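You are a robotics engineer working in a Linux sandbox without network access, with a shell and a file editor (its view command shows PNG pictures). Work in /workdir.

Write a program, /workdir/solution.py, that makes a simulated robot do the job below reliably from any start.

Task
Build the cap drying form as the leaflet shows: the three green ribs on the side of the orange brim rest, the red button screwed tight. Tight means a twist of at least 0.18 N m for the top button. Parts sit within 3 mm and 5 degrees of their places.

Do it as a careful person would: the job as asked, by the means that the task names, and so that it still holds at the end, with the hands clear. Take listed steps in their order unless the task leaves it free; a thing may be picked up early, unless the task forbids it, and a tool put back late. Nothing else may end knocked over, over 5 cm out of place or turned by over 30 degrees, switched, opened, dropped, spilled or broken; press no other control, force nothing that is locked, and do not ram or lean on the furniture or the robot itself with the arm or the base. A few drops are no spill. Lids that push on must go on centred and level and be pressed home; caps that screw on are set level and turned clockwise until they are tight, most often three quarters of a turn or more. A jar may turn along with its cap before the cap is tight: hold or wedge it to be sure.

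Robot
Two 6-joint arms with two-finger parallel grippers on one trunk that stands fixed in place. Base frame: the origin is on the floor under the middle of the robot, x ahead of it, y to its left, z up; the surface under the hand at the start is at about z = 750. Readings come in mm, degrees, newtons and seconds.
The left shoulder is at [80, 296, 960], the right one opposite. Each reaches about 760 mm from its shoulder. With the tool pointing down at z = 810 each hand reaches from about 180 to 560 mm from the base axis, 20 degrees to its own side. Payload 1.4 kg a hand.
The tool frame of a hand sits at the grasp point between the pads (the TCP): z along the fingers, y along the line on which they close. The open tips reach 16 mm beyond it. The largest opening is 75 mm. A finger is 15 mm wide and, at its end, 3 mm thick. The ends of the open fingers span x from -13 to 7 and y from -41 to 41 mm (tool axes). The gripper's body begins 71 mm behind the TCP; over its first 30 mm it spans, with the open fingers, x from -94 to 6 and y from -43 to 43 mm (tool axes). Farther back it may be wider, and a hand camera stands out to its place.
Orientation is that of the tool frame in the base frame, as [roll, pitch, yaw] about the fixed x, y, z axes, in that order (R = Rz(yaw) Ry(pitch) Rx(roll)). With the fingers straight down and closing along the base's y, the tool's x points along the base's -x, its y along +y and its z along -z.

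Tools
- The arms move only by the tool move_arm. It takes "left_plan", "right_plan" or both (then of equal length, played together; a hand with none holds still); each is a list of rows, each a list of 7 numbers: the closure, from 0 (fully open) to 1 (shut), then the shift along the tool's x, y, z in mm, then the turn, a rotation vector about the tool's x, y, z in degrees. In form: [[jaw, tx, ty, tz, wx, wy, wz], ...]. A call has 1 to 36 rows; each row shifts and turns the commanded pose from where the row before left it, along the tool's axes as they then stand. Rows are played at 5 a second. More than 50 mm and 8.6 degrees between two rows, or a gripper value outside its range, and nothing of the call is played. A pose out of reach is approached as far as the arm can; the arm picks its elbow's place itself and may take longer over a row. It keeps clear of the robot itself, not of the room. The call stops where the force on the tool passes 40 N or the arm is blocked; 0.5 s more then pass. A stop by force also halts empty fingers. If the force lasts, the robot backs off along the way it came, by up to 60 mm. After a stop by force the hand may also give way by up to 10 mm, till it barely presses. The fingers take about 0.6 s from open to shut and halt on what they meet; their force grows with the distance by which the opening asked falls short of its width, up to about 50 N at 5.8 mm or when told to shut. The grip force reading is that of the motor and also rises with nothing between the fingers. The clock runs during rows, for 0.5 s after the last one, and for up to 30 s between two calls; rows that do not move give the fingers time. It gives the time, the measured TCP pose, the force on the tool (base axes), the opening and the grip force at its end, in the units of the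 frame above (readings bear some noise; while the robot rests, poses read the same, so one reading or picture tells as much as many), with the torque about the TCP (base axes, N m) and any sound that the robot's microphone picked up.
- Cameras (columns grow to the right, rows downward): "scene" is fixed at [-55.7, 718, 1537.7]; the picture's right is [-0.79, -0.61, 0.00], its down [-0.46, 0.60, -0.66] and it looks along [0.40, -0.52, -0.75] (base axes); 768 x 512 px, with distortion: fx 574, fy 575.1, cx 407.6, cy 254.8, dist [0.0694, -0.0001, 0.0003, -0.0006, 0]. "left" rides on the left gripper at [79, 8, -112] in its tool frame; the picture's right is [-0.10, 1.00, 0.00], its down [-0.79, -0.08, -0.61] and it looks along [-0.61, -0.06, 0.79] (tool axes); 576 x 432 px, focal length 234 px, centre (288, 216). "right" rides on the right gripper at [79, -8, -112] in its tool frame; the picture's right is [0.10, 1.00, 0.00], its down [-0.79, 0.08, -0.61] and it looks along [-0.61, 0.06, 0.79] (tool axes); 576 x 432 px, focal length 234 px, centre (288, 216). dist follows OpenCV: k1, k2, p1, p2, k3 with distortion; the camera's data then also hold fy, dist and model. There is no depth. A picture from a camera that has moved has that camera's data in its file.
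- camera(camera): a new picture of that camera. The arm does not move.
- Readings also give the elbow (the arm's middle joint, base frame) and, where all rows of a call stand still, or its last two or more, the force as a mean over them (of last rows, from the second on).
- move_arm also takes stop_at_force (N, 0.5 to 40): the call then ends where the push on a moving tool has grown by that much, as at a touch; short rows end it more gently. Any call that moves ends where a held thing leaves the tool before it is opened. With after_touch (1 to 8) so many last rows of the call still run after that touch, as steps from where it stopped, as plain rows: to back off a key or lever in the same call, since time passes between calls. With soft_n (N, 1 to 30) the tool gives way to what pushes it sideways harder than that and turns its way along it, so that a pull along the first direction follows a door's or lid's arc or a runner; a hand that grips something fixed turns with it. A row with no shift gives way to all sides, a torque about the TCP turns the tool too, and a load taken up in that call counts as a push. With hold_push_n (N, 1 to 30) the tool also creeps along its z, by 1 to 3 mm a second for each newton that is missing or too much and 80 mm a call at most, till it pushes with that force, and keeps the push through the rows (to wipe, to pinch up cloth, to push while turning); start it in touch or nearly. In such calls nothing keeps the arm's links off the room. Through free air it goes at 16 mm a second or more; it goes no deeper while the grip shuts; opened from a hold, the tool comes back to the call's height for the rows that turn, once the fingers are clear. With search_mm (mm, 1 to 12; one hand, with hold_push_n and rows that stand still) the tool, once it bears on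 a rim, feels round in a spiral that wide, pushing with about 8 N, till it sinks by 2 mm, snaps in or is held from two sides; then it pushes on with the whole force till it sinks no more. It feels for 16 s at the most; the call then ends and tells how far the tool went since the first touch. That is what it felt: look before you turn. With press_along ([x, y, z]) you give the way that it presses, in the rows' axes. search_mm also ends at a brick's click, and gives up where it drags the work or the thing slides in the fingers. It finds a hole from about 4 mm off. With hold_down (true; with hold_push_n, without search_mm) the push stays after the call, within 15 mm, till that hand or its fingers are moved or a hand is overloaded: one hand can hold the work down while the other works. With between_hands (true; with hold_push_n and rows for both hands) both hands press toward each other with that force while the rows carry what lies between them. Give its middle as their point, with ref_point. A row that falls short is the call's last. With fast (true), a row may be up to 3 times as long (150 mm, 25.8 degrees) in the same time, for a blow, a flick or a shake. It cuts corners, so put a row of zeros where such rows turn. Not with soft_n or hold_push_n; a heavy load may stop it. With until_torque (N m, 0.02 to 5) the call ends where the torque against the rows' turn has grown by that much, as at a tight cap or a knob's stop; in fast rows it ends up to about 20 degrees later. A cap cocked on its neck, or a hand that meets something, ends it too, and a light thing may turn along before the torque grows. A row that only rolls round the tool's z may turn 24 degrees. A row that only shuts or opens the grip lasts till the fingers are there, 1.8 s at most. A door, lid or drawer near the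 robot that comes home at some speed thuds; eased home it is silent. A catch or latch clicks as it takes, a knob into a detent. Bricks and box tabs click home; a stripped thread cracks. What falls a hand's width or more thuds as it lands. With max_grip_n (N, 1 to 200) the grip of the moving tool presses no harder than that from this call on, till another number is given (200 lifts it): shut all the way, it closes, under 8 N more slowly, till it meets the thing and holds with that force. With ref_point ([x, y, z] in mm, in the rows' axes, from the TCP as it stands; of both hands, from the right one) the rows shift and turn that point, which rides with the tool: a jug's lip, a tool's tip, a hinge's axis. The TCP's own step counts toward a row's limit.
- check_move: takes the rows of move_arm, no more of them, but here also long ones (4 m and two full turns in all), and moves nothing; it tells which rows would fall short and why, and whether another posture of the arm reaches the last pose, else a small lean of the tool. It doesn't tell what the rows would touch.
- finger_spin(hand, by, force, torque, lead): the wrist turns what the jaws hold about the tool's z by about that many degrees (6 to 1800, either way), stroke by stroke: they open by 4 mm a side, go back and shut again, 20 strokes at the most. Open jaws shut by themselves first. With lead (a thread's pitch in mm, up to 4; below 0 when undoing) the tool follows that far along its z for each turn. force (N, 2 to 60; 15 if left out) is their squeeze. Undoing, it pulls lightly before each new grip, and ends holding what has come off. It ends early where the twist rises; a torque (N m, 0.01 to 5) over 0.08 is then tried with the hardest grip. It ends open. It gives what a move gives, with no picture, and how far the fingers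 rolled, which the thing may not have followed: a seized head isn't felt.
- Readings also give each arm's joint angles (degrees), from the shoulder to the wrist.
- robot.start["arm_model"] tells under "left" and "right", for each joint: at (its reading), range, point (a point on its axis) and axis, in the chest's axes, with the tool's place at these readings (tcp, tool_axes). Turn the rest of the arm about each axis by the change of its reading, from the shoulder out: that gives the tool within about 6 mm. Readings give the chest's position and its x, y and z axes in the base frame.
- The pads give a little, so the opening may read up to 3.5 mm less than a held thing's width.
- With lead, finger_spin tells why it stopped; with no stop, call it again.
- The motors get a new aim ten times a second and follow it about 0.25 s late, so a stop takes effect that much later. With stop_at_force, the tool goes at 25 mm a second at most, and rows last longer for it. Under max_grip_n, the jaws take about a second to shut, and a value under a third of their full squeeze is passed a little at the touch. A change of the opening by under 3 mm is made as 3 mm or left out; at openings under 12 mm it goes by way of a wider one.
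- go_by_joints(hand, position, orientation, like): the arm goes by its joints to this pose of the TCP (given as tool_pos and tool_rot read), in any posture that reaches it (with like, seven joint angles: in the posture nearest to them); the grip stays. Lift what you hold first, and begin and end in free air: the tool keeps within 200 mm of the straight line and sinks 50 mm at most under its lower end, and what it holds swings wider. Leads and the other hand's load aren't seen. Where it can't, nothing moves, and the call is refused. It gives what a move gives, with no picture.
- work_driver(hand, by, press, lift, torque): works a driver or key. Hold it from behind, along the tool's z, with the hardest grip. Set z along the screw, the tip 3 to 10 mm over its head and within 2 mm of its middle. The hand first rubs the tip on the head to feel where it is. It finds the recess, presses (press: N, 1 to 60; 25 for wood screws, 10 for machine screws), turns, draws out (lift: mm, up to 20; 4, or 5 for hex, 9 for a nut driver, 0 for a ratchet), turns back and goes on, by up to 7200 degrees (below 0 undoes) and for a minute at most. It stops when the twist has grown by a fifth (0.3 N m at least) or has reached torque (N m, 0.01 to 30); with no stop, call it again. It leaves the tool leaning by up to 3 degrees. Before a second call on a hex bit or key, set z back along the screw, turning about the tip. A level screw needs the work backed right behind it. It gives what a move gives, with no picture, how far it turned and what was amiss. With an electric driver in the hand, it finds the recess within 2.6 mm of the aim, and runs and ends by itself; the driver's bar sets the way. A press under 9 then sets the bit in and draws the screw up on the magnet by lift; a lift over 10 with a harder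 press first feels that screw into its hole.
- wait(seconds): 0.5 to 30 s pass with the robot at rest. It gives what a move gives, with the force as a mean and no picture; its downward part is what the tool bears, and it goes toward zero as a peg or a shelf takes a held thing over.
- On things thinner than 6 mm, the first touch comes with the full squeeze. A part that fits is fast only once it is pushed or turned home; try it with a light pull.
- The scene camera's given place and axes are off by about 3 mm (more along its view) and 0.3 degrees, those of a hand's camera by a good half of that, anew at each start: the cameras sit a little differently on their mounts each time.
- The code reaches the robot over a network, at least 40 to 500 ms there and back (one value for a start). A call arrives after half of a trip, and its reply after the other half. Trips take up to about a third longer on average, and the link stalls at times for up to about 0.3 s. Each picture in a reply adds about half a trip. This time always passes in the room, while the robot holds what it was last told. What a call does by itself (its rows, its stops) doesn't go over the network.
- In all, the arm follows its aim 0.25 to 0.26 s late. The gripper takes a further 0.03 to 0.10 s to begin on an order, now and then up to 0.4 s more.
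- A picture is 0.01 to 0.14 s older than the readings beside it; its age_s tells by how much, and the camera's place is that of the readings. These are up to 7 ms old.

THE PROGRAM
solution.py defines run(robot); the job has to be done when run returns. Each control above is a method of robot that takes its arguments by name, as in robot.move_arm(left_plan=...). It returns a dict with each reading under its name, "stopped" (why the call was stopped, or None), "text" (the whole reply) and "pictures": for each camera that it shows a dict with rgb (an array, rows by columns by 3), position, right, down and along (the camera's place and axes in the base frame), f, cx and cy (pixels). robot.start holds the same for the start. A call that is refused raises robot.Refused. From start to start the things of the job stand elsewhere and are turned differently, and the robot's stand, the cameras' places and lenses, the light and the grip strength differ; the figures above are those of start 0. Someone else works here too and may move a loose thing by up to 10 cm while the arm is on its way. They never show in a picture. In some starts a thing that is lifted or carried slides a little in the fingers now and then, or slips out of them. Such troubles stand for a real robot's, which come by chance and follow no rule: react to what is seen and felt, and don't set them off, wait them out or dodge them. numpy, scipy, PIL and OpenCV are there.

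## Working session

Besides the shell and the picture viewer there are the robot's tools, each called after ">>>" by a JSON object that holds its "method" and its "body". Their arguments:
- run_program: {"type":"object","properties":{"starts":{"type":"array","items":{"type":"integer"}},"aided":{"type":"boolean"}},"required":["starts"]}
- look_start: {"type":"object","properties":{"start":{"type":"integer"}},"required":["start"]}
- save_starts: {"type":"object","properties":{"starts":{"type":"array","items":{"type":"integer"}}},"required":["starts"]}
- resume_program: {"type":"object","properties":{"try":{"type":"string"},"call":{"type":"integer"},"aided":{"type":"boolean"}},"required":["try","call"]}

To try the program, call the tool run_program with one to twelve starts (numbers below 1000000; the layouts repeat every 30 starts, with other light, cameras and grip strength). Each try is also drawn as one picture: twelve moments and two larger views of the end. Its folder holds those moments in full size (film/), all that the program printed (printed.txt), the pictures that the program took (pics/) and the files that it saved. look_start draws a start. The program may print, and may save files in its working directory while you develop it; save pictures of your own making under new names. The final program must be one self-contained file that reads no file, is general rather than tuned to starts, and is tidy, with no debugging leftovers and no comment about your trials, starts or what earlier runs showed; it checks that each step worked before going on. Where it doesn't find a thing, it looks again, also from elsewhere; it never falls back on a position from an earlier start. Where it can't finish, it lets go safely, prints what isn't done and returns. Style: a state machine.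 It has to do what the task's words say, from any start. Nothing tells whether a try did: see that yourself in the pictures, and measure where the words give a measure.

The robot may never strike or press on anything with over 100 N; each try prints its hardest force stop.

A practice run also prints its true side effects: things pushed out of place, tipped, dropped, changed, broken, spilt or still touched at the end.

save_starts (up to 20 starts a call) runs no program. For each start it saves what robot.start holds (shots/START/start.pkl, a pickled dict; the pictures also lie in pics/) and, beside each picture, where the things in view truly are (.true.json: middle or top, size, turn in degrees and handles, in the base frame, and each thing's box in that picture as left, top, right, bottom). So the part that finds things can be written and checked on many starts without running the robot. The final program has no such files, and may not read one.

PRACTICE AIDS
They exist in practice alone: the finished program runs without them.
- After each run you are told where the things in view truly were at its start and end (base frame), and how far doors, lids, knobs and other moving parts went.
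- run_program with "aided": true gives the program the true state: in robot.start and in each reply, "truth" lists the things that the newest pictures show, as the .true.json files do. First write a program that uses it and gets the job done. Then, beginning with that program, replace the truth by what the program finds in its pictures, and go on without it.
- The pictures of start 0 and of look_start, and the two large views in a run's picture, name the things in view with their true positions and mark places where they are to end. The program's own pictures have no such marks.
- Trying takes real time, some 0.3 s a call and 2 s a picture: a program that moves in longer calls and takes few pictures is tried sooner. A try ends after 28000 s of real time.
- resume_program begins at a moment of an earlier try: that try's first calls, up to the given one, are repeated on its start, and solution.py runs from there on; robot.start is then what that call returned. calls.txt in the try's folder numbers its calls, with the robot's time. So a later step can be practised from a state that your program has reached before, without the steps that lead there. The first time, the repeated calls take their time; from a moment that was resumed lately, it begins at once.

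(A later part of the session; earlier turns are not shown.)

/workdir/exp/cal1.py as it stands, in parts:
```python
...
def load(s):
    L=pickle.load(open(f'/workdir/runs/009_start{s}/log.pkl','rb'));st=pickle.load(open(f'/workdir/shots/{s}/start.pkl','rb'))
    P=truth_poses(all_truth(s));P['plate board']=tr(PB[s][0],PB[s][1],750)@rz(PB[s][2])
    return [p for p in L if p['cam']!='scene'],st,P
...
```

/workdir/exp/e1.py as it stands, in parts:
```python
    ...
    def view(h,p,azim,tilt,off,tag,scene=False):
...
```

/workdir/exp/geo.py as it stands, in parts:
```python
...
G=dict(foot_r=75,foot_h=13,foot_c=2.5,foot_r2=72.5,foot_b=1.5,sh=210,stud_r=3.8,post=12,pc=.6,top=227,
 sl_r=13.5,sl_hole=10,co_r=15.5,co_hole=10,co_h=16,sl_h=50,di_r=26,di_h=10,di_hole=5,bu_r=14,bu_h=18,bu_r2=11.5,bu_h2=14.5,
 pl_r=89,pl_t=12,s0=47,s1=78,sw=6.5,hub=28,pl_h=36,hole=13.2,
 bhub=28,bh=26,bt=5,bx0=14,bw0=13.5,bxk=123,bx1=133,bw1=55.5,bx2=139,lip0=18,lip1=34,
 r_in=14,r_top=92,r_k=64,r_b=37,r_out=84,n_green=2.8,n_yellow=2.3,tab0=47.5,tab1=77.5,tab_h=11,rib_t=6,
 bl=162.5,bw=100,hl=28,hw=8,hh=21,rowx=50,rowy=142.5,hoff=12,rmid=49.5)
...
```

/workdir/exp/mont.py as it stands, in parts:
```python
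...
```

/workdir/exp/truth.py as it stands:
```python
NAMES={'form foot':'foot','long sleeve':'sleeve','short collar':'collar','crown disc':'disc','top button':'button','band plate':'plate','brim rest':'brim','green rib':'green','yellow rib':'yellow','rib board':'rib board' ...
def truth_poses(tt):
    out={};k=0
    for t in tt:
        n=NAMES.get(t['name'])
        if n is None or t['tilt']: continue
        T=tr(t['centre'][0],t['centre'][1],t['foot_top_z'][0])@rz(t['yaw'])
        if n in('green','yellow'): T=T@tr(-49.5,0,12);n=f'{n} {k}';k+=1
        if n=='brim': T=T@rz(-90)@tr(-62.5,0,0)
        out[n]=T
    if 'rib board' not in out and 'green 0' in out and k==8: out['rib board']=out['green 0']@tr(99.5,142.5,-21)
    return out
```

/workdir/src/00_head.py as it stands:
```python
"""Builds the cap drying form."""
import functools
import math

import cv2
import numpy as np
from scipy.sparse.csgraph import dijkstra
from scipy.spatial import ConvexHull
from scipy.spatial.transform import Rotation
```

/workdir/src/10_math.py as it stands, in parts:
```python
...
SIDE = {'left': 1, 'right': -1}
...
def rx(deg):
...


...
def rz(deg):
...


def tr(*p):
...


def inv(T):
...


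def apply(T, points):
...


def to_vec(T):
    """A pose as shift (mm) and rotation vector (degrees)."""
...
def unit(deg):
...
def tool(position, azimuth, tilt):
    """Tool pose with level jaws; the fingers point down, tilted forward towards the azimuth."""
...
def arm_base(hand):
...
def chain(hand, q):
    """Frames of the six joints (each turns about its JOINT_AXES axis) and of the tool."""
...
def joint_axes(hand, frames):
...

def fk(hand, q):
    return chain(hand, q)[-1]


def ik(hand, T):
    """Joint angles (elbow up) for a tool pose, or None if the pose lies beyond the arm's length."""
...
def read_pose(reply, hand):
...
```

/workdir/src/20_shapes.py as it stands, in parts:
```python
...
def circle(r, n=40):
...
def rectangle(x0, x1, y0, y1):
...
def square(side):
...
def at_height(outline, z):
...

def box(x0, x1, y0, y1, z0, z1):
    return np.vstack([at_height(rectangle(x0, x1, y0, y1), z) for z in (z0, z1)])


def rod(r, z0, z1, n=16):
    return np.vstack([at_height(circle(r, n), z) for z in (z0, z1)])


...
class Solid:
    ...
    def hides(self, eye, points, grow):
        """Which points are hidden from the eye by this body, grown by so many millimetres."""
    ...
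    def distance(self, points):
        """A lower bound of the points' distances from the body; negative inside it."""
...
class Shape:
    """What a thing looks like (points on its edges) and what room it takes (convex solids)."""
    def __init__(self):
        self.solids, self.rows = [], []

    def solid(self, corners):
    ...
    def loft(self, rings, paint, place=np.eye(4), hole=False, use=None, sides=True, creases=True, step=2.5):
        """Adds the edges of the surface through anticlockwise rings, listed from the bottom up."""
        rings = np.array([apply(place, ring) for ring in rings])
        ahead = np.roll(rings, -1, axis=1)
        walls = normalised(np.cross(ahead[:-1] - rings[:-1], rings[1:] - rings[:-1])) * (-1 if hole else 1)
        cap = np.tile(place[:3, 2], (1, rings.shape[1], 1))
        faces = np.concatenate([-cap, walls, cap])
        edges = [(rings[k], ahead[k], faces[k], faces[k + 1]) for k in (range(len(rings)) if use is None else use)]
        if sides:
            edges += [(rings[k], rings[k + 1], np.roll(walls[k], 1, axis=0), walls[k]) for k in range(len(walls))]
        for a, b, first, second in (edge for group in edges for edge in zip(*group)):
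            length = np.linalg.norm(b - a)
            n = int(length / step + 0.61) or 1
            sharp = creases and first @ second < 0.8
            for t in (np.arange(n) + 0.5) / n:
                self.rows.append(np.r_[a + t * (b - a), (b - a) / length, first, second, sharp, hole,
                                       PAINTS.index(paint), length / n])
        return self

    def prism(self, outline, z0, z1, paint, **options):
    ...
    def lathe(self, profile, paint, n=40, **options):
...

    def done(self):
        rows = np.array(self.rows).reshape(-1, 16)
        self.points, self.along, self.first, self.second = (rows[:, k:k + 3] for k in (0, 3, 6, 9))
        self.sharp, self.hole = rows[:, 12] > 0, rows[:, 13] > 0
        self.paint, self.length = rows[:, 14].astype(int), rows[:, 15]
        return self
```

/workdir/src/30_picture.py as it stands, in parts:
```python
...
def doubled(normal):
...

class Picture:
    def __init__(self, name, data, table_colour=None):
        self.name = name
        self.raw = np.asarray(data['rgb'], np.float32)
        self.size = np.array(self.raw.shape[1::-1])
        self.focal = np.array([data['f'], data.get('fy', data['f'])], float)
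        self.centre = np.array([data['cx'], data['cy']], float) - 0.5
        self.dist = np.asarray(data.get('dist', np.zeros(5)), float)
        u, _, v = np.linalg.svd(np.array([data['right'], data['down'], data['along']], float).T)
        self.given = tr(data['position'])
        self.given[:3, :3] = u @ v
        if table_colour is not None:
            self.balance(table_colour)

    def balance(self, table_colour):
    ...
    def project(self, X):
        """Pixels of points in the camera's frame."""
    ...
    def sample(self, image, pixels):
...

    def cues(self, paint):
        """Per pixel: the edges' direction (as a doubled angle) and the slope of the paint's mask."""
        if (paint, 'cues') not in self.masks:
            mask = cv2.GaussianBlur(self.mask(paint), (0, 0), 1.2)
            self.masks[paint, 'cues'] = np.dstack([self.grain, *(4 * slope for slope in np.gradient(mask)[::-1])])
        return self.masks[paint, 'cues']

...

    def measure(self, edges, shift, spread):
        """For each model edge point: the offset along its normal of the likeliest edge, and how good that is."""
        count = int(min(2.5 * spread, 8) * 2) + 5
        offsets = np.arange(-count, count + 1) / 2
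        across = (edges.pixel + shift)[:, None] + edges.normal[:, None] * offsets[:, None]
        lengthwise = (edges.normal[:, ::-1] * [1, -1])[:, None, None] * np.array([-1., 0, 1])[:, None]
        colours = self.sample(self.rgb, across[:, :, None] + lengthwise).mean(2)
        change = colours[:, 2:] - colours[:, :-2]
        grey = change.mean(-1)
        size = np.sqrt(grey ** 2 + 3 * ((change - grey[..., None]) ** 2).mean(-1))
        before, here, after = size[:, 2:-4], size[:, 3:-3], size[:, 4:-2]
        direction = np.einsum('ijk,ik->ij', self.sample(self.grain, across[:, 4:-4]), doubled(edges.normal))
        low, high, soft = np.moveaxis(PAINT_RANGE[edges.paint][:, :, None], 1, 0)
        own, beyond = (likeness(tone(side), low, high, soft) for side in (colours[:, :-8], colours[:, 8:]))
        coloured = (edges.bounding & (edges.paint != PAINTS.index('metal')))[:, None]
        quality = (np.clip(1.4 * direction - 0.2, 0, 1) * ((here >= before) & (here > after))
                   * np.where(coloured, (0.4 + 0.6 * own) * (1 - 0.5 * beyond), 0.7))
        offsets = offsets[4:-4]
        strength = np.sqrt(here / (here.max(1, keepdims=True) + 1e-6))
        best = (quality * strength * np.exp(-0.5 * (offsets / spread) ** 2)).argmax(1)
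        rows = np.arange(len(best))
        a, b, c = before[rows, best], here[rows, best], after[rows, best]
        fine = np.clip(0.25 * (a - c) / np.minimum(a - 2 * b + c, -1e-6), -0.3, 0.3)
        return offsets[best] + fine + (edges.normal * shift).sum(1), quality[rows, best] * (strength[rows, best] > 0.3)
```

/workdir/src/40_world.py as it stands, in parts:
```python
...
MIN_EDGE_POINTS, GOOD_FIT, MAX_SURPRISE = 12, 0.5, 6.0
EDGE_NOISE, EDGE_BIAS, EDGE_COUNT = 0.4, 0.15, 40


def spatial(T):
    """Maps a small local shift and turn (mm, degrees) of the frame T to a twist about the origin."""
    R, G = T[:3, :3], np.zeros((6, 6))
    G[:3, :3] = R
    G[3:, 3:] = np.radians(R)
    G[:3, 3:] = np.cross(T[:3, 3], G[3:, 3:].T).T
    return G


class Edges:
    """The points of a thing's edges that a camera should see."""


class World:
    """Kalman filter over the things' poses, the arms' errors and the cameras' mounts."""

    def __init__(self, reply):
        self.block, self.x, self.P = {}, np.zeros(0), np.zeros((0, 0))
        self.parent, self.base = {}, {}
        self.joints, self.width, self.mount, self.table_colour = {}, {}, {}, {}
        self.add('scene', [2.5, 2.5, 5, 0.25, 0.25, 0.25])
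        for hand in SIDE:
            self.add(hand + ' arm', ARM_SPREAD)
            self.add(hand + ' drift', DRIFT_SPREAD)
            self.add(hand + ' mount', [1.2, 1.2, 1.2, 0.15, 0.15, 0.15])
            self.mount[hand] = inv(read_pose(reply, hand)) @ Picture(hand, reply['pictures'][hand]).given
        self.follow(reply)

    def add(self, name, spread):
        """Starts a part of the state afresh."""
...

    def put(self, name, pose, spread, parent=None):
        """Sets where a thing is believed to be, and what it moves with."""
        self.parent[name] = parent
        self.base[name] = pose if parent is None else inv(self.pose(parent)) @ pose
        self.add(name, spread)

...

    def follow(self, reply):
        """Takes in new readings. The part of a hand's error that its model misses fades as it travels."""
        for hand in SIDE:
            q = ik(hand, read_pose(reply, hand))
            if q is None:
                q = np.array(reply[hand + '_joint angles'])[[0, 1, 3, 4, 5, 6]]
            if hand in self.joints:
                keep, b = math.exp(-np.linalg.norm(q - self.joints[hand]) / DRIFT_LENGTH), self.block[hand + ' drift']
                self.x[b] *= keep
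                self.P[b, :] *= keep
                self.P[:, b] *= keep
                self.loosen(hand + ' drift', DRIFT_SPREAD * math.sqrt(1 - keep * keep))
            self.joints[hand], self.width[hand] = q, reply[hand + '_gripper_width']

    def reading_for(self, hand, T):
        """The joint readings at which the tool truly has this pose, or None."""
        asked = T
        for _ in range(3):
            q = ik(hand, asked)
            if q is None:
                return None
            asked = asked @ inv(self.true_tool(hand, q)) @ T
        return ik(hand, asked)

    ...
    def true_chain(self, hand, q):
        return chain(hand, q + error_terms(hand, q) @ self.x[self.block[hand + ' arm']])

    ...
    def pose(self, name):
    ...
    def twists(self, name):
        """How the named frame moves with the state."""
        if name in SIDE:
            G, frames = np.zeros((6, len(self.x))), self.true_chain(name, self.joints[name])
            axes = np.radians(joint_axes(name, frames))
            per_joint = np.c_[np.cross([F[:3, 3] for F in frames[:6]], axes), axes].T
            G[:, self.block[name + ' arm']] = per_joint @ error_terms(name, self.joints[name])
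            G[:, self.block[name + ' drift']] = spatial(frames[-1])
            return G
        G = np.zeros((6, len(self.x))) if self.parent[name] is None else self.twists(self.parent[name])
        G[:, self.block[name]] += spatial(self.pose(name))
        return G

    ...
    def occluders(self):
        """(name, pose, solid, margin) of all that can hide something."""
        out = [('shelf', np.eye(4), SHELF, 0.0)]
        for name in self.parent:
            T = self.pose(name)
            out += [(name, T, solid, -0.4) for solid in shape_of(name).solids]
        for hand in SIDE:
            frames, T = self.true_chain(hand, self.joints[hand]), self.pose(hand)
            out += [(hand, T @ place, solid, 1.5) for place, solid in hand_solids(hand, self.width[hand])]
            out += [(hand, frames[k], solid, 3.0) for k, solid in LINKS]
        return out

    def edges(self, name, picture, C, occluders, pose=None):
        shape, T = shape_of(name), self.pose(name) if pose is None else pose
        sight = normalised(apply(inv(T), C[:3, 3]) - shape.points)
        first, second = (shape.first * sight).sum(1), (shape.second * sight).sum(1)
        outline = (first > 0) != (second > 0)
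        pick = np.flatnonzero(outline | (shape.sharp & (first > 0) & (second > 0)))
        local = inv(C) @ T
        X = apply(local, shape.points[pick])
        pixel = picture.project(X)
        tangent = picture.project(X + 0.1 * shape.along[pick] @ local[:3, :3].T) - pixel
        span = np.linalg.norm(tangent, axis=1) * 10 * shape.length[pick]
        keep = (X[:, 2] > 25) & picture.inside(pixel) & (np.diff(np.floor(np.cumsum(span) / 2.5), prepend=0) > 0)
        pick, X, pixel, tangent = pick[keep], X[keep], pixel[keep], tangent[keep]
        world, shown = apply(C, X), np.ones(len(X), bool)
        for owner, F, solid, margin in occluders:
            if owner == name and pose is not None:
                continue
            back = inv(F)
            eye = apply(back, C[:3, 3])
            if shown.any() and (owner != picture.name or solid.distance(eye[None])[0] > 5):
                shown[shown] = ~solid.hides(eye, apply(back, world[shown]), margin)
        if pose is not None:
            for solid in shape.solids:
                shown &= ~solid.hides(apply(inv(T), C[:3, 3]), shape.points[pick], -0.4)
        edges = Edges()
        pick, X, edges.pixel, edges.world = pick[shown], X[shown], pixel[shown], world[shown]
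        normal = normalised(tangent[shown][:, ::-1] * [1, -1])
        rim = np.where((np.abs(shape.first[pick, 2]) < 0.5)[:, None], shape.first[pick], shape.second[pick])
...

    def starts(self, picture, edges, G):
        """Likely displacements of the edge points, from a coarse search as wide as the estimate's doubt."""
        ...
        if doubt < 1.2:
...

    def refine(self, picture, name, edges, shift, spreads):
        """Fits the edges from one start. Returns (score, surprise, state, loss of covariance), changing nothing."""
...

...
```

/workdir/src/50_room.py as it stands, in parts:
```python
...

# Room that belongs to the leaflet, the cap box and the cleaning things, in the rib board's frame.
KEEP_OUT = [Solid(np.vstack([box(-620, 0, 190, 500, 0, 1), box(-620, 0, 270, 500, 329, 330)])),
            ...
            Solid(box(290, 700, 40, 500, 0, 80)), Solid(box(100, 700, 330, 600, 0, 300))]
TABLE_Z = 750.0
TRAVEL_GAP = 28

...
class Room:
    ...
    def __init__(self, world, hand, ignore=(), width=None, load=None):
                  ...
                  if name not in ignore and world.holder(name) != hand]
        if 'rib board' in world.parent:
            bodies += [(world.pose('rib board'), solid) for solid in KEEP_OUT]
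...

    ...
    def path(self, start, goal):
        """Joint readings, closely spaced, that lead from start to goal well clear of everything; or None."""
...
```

```bash
cd /workdir; mkdir -p old && cp -r src old/src_v1 && cp exp/ov.py old/ov_v1.py
cat > src/22_parts.py <<'E'

# ---------------------------------------------------------------- the kit

# Lowest tone, highest tone and softness of each paint, relative to the table's colour; and how far (pixels)
# its outline seems to lie outside the true one.
PAINT_TABLE = {
    'wood': ([-0.8, 0.07, -0.52], [0.25, 0.25, -0.22], [0.25, 0.05, 0.06], -0.18),
    'slate': ([-1.3, -0.17, -0.09], [-0.42, -0.04, 0.06], [0.1, 0.04, 0.05], -0.18),
    'metal': ([-9, -9, -9], [9, 9, 9], [1, 1, 1], -0.18),
    'black': ([-3, -0.12, -0.2], [-0.9, 0.1, 0.05], [0.15, 0.08, 0.1], -0.18),
    'orange': ([-1.3, 0.4, -1.5], [0.2, 0.85, -0.5], [0.3, 0.07, 0.1], -0.18),
    'blue': ([-1.5, -0.7, 0.2], [0.1, -0.15, 0.7], [0.3, 0.08, 0.06], -0.18),
    'white': ([0.18, -0.07, -0.17], [1.5, 0.04, -0.03], [0.07, 0.04, 0.04], 0.0),
    'green': ([-1.7, -0.8, -0.8], [0.0, -0.22, -0.25], [0.3, 0.06, 0.08], -0.18),
    'yellow': ([-1.5, 0.0, -1.9], [0.2, 0.24, -0.72], [0.3, 0.06, 0.1], 0.0),
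    'red': ([-1.5, 0.7, -0.35], [0.1, 1.5, 0.1], [0.3, 0.12, 0.08], -0.18)}
PAINTS = list(PAINT_TABLE)
PAINT_RANGE = np.array([entry[:3] for entry in PAINT_TABLE.values()])
PAINT_BIAS = np.array([entry[3] for entry in PAINT_TABLE.values()])

TABLE_Z, BOARD_Z = 750.0, 758.0
SHOULDER, STUD_TOP = 209.2, 227.2
PLATE_THICKNESS, TAB_LENGTH, TAB_MIDDLE = 12.0, 11.5, 66.0
UPRIGHT = rx(90)

# Height of each stacked part's underside over the table.
SEAT_HEIGHT = {'sleeve': 16.0, 'brim': 66.0, 'collar': 88.0, 'plate': 104.0, 'disc': SHOULDER}
RIBS = ['green 1', 'green 2', 'green 3', 'yellow 1', 'yellow 2', 'yellow 3', 'yellow 4', 'yellow 5']
HOLDERS = [tr((-50 if k < 4 else 50) - 52.5, 45 * (k % 4) - 142.5, 21) for k in range(8)]


def eased(side, corner):
    a, b = side / 2, side / 2 - corner
    return np.array([[a, -b], [a, b], [b, a], [-b, a], [-a, b], [-a, -b], [-b, -a], [b, -a]])


def foot_shape():
    shape = Shape().lathe([(75, 1.8), (75, 12.7), (72, 16)], 'slate', n=96, creases=False, step=5)
    shape.prism(eased(12, 0.2), 16, SHOULDER, 'metal', use=[1], creases=False)
    shape.lathe([(3.8, SHOULDER), (3.8, STUD_TOP - 2), (2.8, STUD_TOP)], 'metal', n=24, use=[2], creases=False)
    shape.solid(rod(73, 0, 15.5, 24)).solid(box(-5.7, 5.7, -5.7, 5.7, 16, SHOULDER))
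    return shape.solid(rod(3.5, SHOULDER, STUD_TOP - 0.5, 8))


def ring_shape(radius, height, bore, paint):
    shape = Shape().lathe([(radius, 0), (radius, height)], paint, creases=False).solid(rod(radius, 0, height))
    return shape.lathe([(bore, 0), (bore, height)], paint, n=20, hole=True, sides=False, creases=False)


def button_shape():
    return Shape().lathe([(13.8, 0), (13.8, 14.3), (9.1, 17.5)], 'red', creases=False).solid(rod(13.3, 0, 15.5))


def plate_shape():
    shape = Shape().lathe([(89, 0), (89, PLATE_THICKNESS)], 'white', n=120, step=5, creases=False)
    for k in range(8):
        shape.prism(rectangle(50.2, 81.8, -3.12, 3.12), 0, PLATE_THICKNESS, 'white', place=rz(45 * k), hole=True,
                    sides=False, use=[1])
    shape.prism(square(12.3), 0, 36, 'white', hole=True, sides=False, use=[1])
    shape.prism(eased(29.2, 0.8), PLATE_THICKNESS, 36, 'white', use=[1], creases=False)
    return shape.solid(rod(89, 0, PLATE_THICKNESS, 32)).solid(box(-14.3, 14.3, -14.3, 14.3, PLATE_THICKNESS, 36))


def brim_shape():
    blade = np.array([[14, -13.7], [125.1, -55.9], [138.4, -55.9], [138.4, 55.9], [125.1, 55.9], [14, 13.7]])
    across = np.linspace(1, -1, 13)
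    lip, on_edge = np.vstack([[[-55.9, 0], [55.9, 0]], np.c_[55.9 * across, 32.3 - 16.4 * across ** 2]]), rz(90) @ UPRIGHT
    shape = Shape().prism(eased(29.4, 0.8), 0, 21.6, 'orange', creases=False)
    shape.prism(square(12.3), 0, 21.6, 'orange', hole=True, sides=False, use=[1])
    shape.prism(blade, 0, 3.7, 'orange', creases=False, step=4)
    shape.prism(lip, 132.7, 138.4, 'orange', place=on_edge, creases=False, step=4)
    shape.solid(box(-14.7, 14.7, -14.7, 14.7, 0, 21.6)).solid(slab(blade, 0, 3.7))
    return shape.solid(apply(on_edge, slab(lip, 132.7, 138.4)))


def rib_shape(paint, fullness):
    rays = circle(1, 60)[:16].clip(0)
    arc = rays / (rays ** fullness).sum(1)[:, None] ** (1 / fullness) * [69.6, 92.5] + [17.4, 0]
    profile = np.vstack([arc, [[17.4, 65.9], [39.9, 0]]])
    tab = rectangle(TAB_MIDDLE - 15, TAB_MIDDLE + 15, -TAB_LENGTH, 0)
    shape = Shape().prism(profile, -2.95, 2.95, paint, place=UPRIGHT, creases=False)
    shape.prism(tab, -2.8, 2.8, paint, place=UPRIGHT, creases=False)
    return shape.solid(apply(UPRIGHT, slab(profile, -2.95, 2.95))).solid(apply(UPRIGHT, slab(tab + [0, 0.5], -2.7, 2.7)))


def board_shape():
    outline = rectangle(-99.7, 99.7, -162.3, 162.3)
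    shape = Shape().prism(outline, 0, 8, 'wood', creases=False, step=8).solid(slab(outline, 0, 8))
    for holder in HOLDERS:
        shape.solid(apply(holder, box(TAB_MIDDLE - 29, TAB_MIDDLE + 27, -8, 8, -13, 0)))
    return shape


SHAPES = {'foot': foot_shape(), 'sleeve': ring_shape(13.9, 49.5, 9.6, 'black'), 'brim': brim_shape(),
          'collar': ring_shape(16, 15.5, 9.4, 'blue'), 'plate': plate_shape(), 'green': rib_shape('green', 2.98),
          'yellow': rib_shape('yellow', 2.19), 'disc': ring_shape(25.9, 9.6, 4.7, 'white'), 'button': button_shape(),
          'board': board_shape()}


def kind(name):
    return name.split()[0]


def shape_of(name):
    return SHAPES[kind(name)]

E
python3 - <<'E'
import re
p='/workdir/src/20_shapes.py';s=open(p).read()
s=s.replace('''def box(x0, x1, y0, y1, z0, z1):
    return np.vstack([at_height(rectangle(x0, x1, y0, y1), z) for z in (z0, z1)])


def rod(r, z0, z1, n=16):
    return np.vstack([at_height(circle(r, n), z) for z in (z0, z1)])
''','''def slab(outline, z0, z1):
    return np.vstack([at_height(outline, z0), at_height(outline, z1)])


def box(x0, x1, y0, y1, z0, z1):
    return slab(rectangle(x0, x1, y0, y1), z0, z1)


def rod(r, z0, z1, n=16):
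    return slab(circle(r, n), z0, z1)
''')
s=s.replace('''        self.solids, self.rows = [], []
''','''        self.solids, self.rows = [], np.zeros((0, 16))
''')
s=s.replace('''        for a, b, first, second in (edge for group in edges for edge in zip(*group)):''','''        rows = []
        for a, b, first, second in (edge for group in edges for edge in zip(*group)):''')
s=s.replace('''                self.rows.append(np.r_[a + t * (b - a), (b - a) / length, first, second, sharp, hole,
                                       PAINTS.index(paint), length / n])
        return self
''','''                rows.append(np.r_[a + t * (b - a), (b - a) / length, first, second, sharp, hole,
                                  PAINTS.index(paint), length / n])
        return self.extend(rows)
''')
s=s[:s.index('    def done(self):')]+'''    def include(self, other, place):
        """Adds all of another shape."""
        for solid in other.solids:
            self.solid(apply(place, solid.corners))
        turned = (vectors @ place[:3, :3].T for vectors in (other.along, other.first, other.second))
        return self.extend(np.hstack([apply(place, other.points), *turned, other.rows[:, 12:]]))

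    def extend(self, rows):
        rows = self.rows = np.vstack([self.rows, rows])
        self.points, self.along, self.first, self.second = (rows[:, k:k + 3] for k in (0, 3, 6, 9))
        self.sharp, self.hole = rows[:, 12] > 0, rows[:, 13] > 0
        self.paint, self.length = rows[:, 14].astype(int), rows[:, 15]
        return self

'''
open(p,'w').write(s)
E
grep -n "bw1\|rowx" exp/geo.py | head -3; python3 - <<'E'
import pickle
R=pickle.load(open('/workdir/exp/cal1.pkl','rb'));print(R['bias'].round(2))
E
```

```text
5: bhub=28,bh=26,bt=5,bx0=14,bw0=13.5,bxk=123,bx1=133,bw1=55.5,bx2=139,lip0=18,lip1=34,
7: bl=162.5,bw=100,hl=28,hw=8,hh=21,rowx=50,rowy=142.5,hoff=12,rmid=49.5)
26:    blade=np.array([[g.bx0,-g.bw0],[g.bxk,-g.bw1],[g.bx2,-g.bw1],[g.bx2,g.bw1],[g.bxk,g.bw1],[g.bx0,g.bw0]])
[ 0.   -0.27 -0.15 -0.22 -0.2  -0.22 -0.23  0.04 -0.11 -0.04 -0.19]
```

```bash
cd /workdir; df -h /workdir | tail -1; du -sh runs; export OMP_NUM_THREADS=1 OPENBLAS_NUM_THREADS=1; cat > exp/t3.py <<'E'
import pickle
for f in ('src/00_head.py','src/10_math.py'): exec(open('/workdir/'+f).read())
np.set_printoptions(precision=3,suppress=True,linewidth=200)
for s in (1,9):
    L=pickle.load(open(f'/workdir/runs/009_start{s}/log.pkl','rb'))
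    for h in SIDE:
        E=[];Q=[];G=[]
        for p in L:
            if p['cam']!=h: continue
            q=np.array(p['r'][h+'_joint angles'])[[0,1,3,4,5,6]];T=read_pose(p['r'],h)
            E.append(np.r_[T[:3,3]-fk(h,q)[:3,3],to_vec(T@inv(fk(h,q)))[3:]]);Q.append(ik(h,T)-q)
            d=p['pic'];C=tr(d['position']);C[:3,:3]=np.array([d['right'],d['down'],d['along']]).T
            G.append(to_vec(inv(fk(h,q))@C)[:3])
        print(s,h,np.mean(E,0),np.std(E,0),np.std(Q,0),np.std(G,0))
    o=[p for p in L if p['cam']=='left'];print([ (p['r']['right_tool_pos'],p['r']['right_tool_rot']) for p in o[3:6]]);print(o[5]['pic']['right'],o[5]['pic']['position'])
E
python3 exp/t3.py
```

```text
/dev/vda        252G  2.2G   79G   3% /
684M	runs
1 left [-0.021 -0.03  -0.016 -0.004 -0.002 -0.003] [0.197 0.223 0.228 0.046 0.05  0.044] [0.034 0.055 0.08  0.079 0.047 0.049] [0.878 0.591 0.74 ]
1 right [-0.004 -0.004  0.018  0.004 -0.004  0.004] [0.188 0.271 0.336 0.047 0.056 0.058] [0.036 0.047 0.068 0.065 0.045 0.05 ] [0.29  0.538 0.296]
[([249.1, -427.9, 1050.0], [-179.8, 29.3, 149.7]), ([249.1, -427.9, 1049.9], [-179.8, 29.3, 149.7]), ([249.0, -428.0, 1049.8], [-179.8, 29.3, 149.7])]
[0.61  0.789 0.074] [252.   47.2 935.6]
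9 left [-0.004  0.044  0.021  0.008 -0.003  0.004] [0.179 0.253 0.317 0.039 0.058 0.058] [0.03  0.065 0.109 0.087 0.044 0.053] [0.602 0.509 0.567]
9 right [-0.007  0.018 -0.023 -0.     0.    -0.004] [0.203 0.256 0.254 0.043 0.046 0.054] [0.032 0.048 0.075 0.064 0.049 0.046] [0.247 0.418 0.302]
[([247.6, -431.1, 1049.6], [-179.7, 29.3, 150.0]), ([247.8, -430.7, 1049.5], [-179.7, 29.3, 150.1]), ([247.8, -430.6, 1049.5], [-179.7, 29.3, 150.1])]
[0.331 0.941 0.068] [276.2 272.8 863.9]
```

```bash
cd /workdir; python3 - <<'E'
p='/workdir/src/10_math.py';s=open(p).read()
s=s.replace('''def fk(hand, q):''','''def jacobian(hand, frames):
    """The tool's shift (mm) and turn (degrees), in base axes, for a degree of each joint."""
    axes = joint_axes(hand, frames)
    return np.c_[np.cross(np.radians(axes), [frames[6][:3, 3] - F[:3, 3] for F in frames[:6]]), axes].T


def fk(hand, q):''')
s=s.rstrip()+'''


def read_joints(reply, hand):
    """The joint readings, made finer with the help of the tool's pose."""
    q = np.array(reply[hand + '_joint angles'])[[0, 1, 3, 4, 5, 6]]
    frames, T = chain(hand, q), read_pose(reply, hand)
    weight = 1 / np.array([0.07, 0.07, 0.07, 0.04, 0.04, 0.04])
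    J = jacobian(hand, frames) * weight[:, None]
    miss = np.r_[T[:3, 3] - frames[6][:3, 3], to_vec(T @ inv(frames[6]))[3:]] * weight
    return q + np.linalg.solve(J.T @ J + np.eye(6) / 0.035 ** 2, J.T @ miss)

'''
open(p,'w').write(s)

p='/workdir/src/30_picture.py';s=open(p).read()
a=s.index('    def cues(self');b=s.index('    def measure(')
s=s[:a]+'''    def blobs(self, paints, joining):
        """(centre, area) of the patches that have one of these paints, with narrow gaps between them closed."""
        mask = cv2.morphologyEx(np.uint8(np.max([self.mask(paint) for paint in paints], 0) > 0.4), cv2.MORPH_OPEN,
                                np.ones((3, 3), np.uint8))
        mask = cv2.morphologyEx(mask, cv2.MORPH_CLOSE, np.ones((joining, joining), np.uint8))
        _, _, stats, centres = cv2.connectedComponentsWithStats(mask)
        return list(zip(centres[1:], stats[1:, cv2.CC_STAT_AREA]))

    def cues(self, paint, blur):
        """Per pixel: the edges' direction (as a doubled angle) and the slope of the paint's mask."""
        if (paint, blur) not in self.masks:
            slopes = np.gradient(cv2.GaussianBlur(self.mask(paint), (0, 0), blur))[::-1]
            grain = self.grain if blur < 2 else 1.3 * cv2.GaussianBlur(self.grain, (0, 0), blur / 2)
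            self.masks[paint, blur] = np.dstack([grain, *((2.5 * blur + 1) * slope for slope in slopes)])
        return self.masks[paint, blur]

    def rate_shifts(self, edges, warp, shifts, blur):
        """How well the edge points fit the picture when displaced by the warp and each of the shifts."""
        pick, total = np.arange(len(edges.index))[::len(edges.index) // 100 + 1], 0
        for paint in np.unique(edges.paint[pick]):
            some = pick[edges.paint[pick] == paint]
            cues = self.sample(self.cues(paint, blur), (edges.pixel + warp)[some, None] + shifts)
            direction = np.einsum('ijk,ik->ij', cues[..., :2], doubled(edges.normal[some])).clip(0) ** 2
            colour = np.einsum('ijk,ik->ij', cues[..., 2:], -edges.normal[some] * edges.bounding[some, None])
            total = total + (direction + 0.6 * colour.clip(-0.3, 0.8)).sum(0)
        return total / len(pick)

    def best_shifts(self, edges, reach, warps, count):
        """The displacements of the edge points, each a shift plus one of the warps, that fit the picture best."""
        shifts = grid(reach, 2.0)
        nearness = 1 - 0.2 * (shifts ** 2).sum(1) / reach ** 2
        scores, found = np.array([self.rate_shifts(edges, warp, shifts, 1.2) * nearness for warp in warps]), []
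        top = scores.max()
        while len(found) < count and scores.max() >= 0.8 * top > 0:
            w, k = np.unravel_index(scores.argmax(), scores.shape)
            found.append(warps[w] + shifts[k])
            scores[:, np.linalg.norm(shifts - shifts[k], axis=1) < 5] = -1
        return found

'''+s[b:]
s=s.replace('''class Picture:
    def __init__(self, name, data, table_colour=None):''','''def grid(reach, step):
    steps = np.arange(-(reach // step), reach // step + 1) * step
    return np.stack(np.meshgrid(steps, steps), -1).reshape(-1, 2)


class Picture:
    def __init__(self, name, data):''')
s=s.replace('''        if table_colour is not None:
            self.balance(table_colour)
''','')
s=s.replace('''        return offsets[best] + fine + (edges.normal * shift).sum(1), quality[rows, best] * (strength[rows, best] > 0.3)''','''        offset = offsets[best] + fine + (edges.normal * shift).sum(1) - PAINT_BIAS[edges.paint] * edges.bounding
        return offset, quality[rows, best] * (strength[rows, best] > 0.3)''')
open(p,'w').write(s)

p='/workdir/src/40_world.py';s=open(p).read()
s=s.replace('''EDGE_NOISE, EDGE_BIAS, EDGE_COUNT = 0.4, 0.15, 40
''','''EDGE_NOISE, EDGE_BIAS, EDGE_COUNT = 0.4, 0.15, 40

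# An arm's errors: six joint offsets, the wrist's sag, a shift of its base and the slack in its first gear.
ARM_SPREAD = np.array([0.7, 0.5, 0.5, 2.8, 1.6, 3.5, 0.3, 1.8, 1.8, 2.2, 0.1])
ARM_MEAN = np.array([0, 0, 0, 0, 0, 0, 0.35, 0, 0, -1.3, 0])
GEAR_SLACK = 0.14
DRIFT_SPREAD, DRIFT_LENGTH = np.array([0.7, 0.7, 0.7, 0.22, 0.22, 0.22]), 25.0
WRIST_MASSES = [(3, 0.45, [20, 0, -50]), (4, 0.4, [0, 0, 0]), (5, 0.7, [-5, 0, -70])]


def error_terms(hand, q):
    """How the true joint angles differ from the readings for each of the arm's errors."""
    frames, terms = chain(hand, q), np.eye(6, len(ARM_SPREAD))
    forward = unit(-SIDE[hand] * q[0])
    terms[3, 6] = sum(0.00981 * mass * (apply(frames[k], centre) - frames[3][:3, 3]) @ forward
                      for k, mass, centre in WRIST_MASSES)
    terms[0, 10] = 1
    return terms


@functools.lru_cache(maxsize=None)
def base_terms(hand):
    """How the arm's base seems shifted for each of its errors; the readings are nearly true ahead of the shoulder."""
    q = ik(hand, tool(arm_base(hand) + [340, 0, -110], 0, 0))
    terms = np.eye(3, len(ARM_SPREAD), 7)
    terms[:, :7] = -jacobian(hand, chain(hand, q))[:3] @ error_terms(hand, q)[:, :7]
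    return terms
''')
s=s.replace('''        self.joints, self.width, self.mount, self.table_colour = {}, {}, {}, {}
''','''        self.joints, self.width, self.mount, self.shape = {}, {}, {}, {}
''')
s=s.replace('''            self.add(hand + ' drift', DRIFT_SPREAD)
            self.add(hand + ' mount', [1.2, 1.2, 1.2, 0.15, 0.15, 0.15])''','''            self.x[self.block[hand + ' arm']] = ARM_MEAN
            self.add(hand + ' drift', DRIFT_SPREAD)
            self.add(hand + ' mount', [1.5, 1.5, 2.5, 0.2, 0.2, 0.2])''')
s=s.replace('''    def put(self, name, pose, spread, parent=None):
        """Sets where a thing is believed to be, and what it moves with."""
        self.parent[name] = parent
''','''    def put(self, name, pose, spread, parent=None, shape=None):
        """Sets where a thing is believed to be, and what it moves with."""
        self.parent[name], self.shape[name] = parent, shape or shape_of(name)
''')
a=s.index('    def follow(');b=s.index('    def reading_for(')
s=s[:a]+'''    def fade(self, block, keep, spread):
        self.P[block, :] *= keep
        self.P[:, block] *= keep
        self.P[block, block] += np.diag(np.square(spread) * (1 - keep * keep))

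    def follow(self, reply, leads=None):
        """Takes in new readings, and by how much each hand's first joint is told to be ahead of its reading.
        The part of a hand's error that its model misses fades as it travels."""
        for hand in SIDE:
            q = read_joints(reply, hand)
            moved = q - self.joints.get(hand, q)
            keep = math.exp(-np.linalg.norm(moved) / DRIFT_LENGTH)
            self.x[self.block[hand + ' drift']] *= keep
            self.fade(self.block[hand + ' drift'], keep, DRIFT_SPREAD)
            slack = slice(self.block[hand + ' arm'].stop - 1, self.block[hand + ' arm'].stop)
            lead = leads[hand] if leads and abs(moved[0]) > 3 * GEAR_SLACK else 0
            self.x[slack] = np.clip(self.x[slack] - (lead if abs(lead) > 0.2 else moved[0]), -GEAR_SLACK, GEAR_SLACK)
            self.fade(slack, math.exp(-abs(moved[0]) / 0.6), [0.07])
            self.joints[hand], self.width[hand] = q, reply[hand + '_gripper_width']

'''+s[b:]
s=s.replace('''        return chain(hand, q + error_terms(hand, q) @ self.x[self.block[hand + ' arm']])''','''        errors = self.x[self.block[hand + ' arm']]
        shift = tr(base_terms(hand) @ errors)
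        return [shift @ F for F in chain(hand, q + error_terms(hand, q) @ errors)]''')
s=s.replace('''error_terms(name, self.joints[name])
''','''error_terms(name, self.joints[name])
            G[:3, self.block[name + ' arm']] += base_terms(name)
''')
s=s.replace("shape_of(name).solids]","self.shape[name].solids]")
s=s.replace('''    def edges(self, name, picture, C, occluders, pose=None):
        shape, T = shape_of(name), self.pose(name) if pose is None else pose
''','''    @staticmethod
    def edges(shape, T, picture, C, occluders):
        """The edge points of a shape at the pose T that the camera at C should see."""
''')
a=s.index("        for owner, F, solid, margin in occluders:");b=s.index("        edges = Edges()")
s=s[:a]+'''        for owner, F, solid, margin in occluders:
            back = inv(F)
            eye = apply(back, C[:3, 3])
            if shown.any() and (owner != picture.name or solid.distance(eye[None])[0] > 5):
                shown[shown] = ~solid.hides(eye, apply(back, world[shown]), margin)
'''+s[b:]
s=s.replace('''    def starts(self,''','''    def view(self, picture, name):
        """The thing's edges in the picture, and how it moves relative to the camera with the state."""
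        C, camera = self.camera(picture)
        return self.edges(self.shape[name], self.pose(name), picture, C, self.occluders()), self.twists(name) - camera

    def starts(self,''')
a=s.index("    def refine(")
s=s[:a]+'''    def refine(self, picture, name, edges, G, shift, spreads):
        """Fits the edges from one start, changing nothing."""
        start = self.x.copy()
        for spread in spreads:
            offset, quality = picture.measure(edges, shift, spread)
            J = np.c_[edges.jacobian, edges.bounding]
            target = offset + edges.jacobian @ G @ (self.x - start)
            miss = offset - (edges.normal * shift).sum(1)
            PG = self.P @ G.T
            prior = np.pad(G @ PG, (0, 1))
            prior[6, 6] = EDGE_BIAS ** 2
            for scale in (spread, 0.5 * spread, 0.4 * spread):
                weight = quality / (1 + (miss / scale) ** 2) ** 2
                weight = weight / EDGE_NOISE ** 2 / (1 + weight.sum() / EDGE_COUNT)
                H = J.T @ (weight[:, None] * J)
                gain = np.linalg.solve(np.eye(7) + H @ prior, np.c_[H, J.T @ (weight * target)])
                miss = target - J @ prior @ gain[:, 7]
            score = float((np.minimum(quality / 0.25, 1) * np.exp(-0.5 * (miss / 0.7) ** 2)).mean())
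            self.x = start + PG @ gain[:6, 7]
            (edges, G), shift = self.view(picture, name), np.zeros(2)
            if len(edges.index) < MIN_EDGE_POINTS:
                score = 0.0
                break
        state, self.x = self.x, start
        surprise = math.sqrt(max(gain[:6, 7] @ prior[:6, :6] @ gain[:6, 7], 0))
        return Fit(score if surprise < MAX_SURPRISE else 0.0, surprise, len(miss), state, PG @ gain[:6, :6] @ PG.T)

    def fit(self, picture, name, near=False):
        """The best fit of a thing to the picture, or None if too little of it is in view.
        With near, it is looked for only within a few pixels."""
        edges, G = self.view(picture, name)
        if len(edges.index) < MIN_EDGE_POINTS:
            return None
        shifts, doubt = (picture.best_shifts(edges, 4, [np.zeros(2)], 1), 3) if near else self.starts(picture, edges, G)
        spreads = (3.0, 2.0, 1.5, 1.0, 1.0) if doubt > 2.5 else (1.5, 1.0, 1.0)
        fits = [self.refine(picture, name, edges, G, shift, spreads) for shift in shifts or [np.zeros(2)]]
        return max(fits, key=lambda fit: fit.score - 0.005 * fit.surprise ** 2)

    def accept(self, fit):
        self.x, self.P = fit.state, self.P - (fit.gained + fit.gained.T) / 2

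'''
s=s.replace('''class Edges:''','''Fit = collections.namedtuple('Fit', 'score surprise count state gained')


class Edges:''')
open(p,'w').write(s)
p='/workdir/src/00_head.py';s=open(p).read()
s=s.replace('import functools','import collections\nimport functools\nimport itertools')
open(p,'w').write(s)
p='/workdir/src/50_room.py';s=open(p).read()
s=s.replace("TABLE_Z = 750.0\n","").replace("'rib board'","'board'")
open(p,'w').write(s)
E
cat > exp/ov.py <<'E'
import sys;sys.path.insert(0,'/workdir/exp')
import pickle,json,glob,time,os
from mont import *
for f in sorted(glob.glob('/workdir/src/*.py')): exec(compile(open(f).read(),f,'exec'))
np.set_printoptions(precision=2,suppress=True,linewidth=200)
cv2.setNumThreads(1)
exec(open('/workdir/exp/dev.py').read())
def all_truth(s):
    out=[]
    for c in ('scene','left','right'):
        for t in json.load(open(f'/workdir/shots/{s}/pics/000_{c}.true.json'))['things']:
            if not any(u['name']==t['name'] and np.linalg.norm(np.subtract(u['centre'],t['centre']))<3 for u in out): out.append(t)
    return out
def start_of(s): return pickle.load(open(f'/workdir/shots/{s}/start.pkl','rb'))
E
cat > exp/dev.py <<'E'
NAMES={'form foot':'foot','long sleeve':'sleeve','short collar':'collar','crown disc':'disc','top button':'button','band plate':'plate','brim rest':'brim','green rib':'green','yellow rib':'yellow','rib board':'board'}
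def truth_poses(tt):
    out={};ribs=[]
    for t in tt:
        n=NAMES.get(t['name'])
        if n is None: continue
        T=tr(t['centre'][0],t['centre'][1],t['foot_top_z'][0])@rz(t['yaw'])
        if n in('green','yellow'): ribs.append((n,T@tr(-52.5,0,12)));continue
        if n=='brim': T=T@rz(-90)@tr(-61.5,0,0)
        out[n]=T
    if 'board' not in out and ribs:
        out['board']=min((T for n,T in ribs if n=='green'),key=lambda T:T[0,3])@inv(HOLDERS[0])
    if 'board' in out:
        for n,H in zip(RIBS,HOLDERS): out[n]=out['board']@H
    return out
def bright(im):
    im=im.astype(np.float32);return np.clip(255*(im/np.percentile(im,99.5))**0.75,0,255).astype(np.uint8)
def draw(w,pic,names,f=2,solids=False):
    im=cv2.resize(bright(pic.raw),None,fx=f,fy=f,interpolation=cv2.INTER_CUBIC);C=w.camera(pic)[0];oc=w.occluders()
    for n in names:
        e=w.edges(w.shape[n],w.pose(n),pic,C,oc)
        if len(e.index)==0: continue
        off,q=pic.measure(e,np.zeros(2),1.0)
        for p,o,qq in zip(e.pixel,off,q):
            cv2.circle(im,tuple(np.int32(((p+.5)*f-.5)*8)),7,(0,255,0) if abs(o)<.8 and qq>.2 else (255,0,0),-1,cv2.LINE_AA,3)
    if solids:
        for o,F,s,m in oc:
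            X=apply(inv(C)@F,s.corners)
            if o in SIDE and X[:,2].min()>10: cv2.polylines(im,[cv2.convexHull(np.int32((pic.project(X)+.5)*f))],True,(0,255,255),1)
    return im
E
```

```text
(no output)
```

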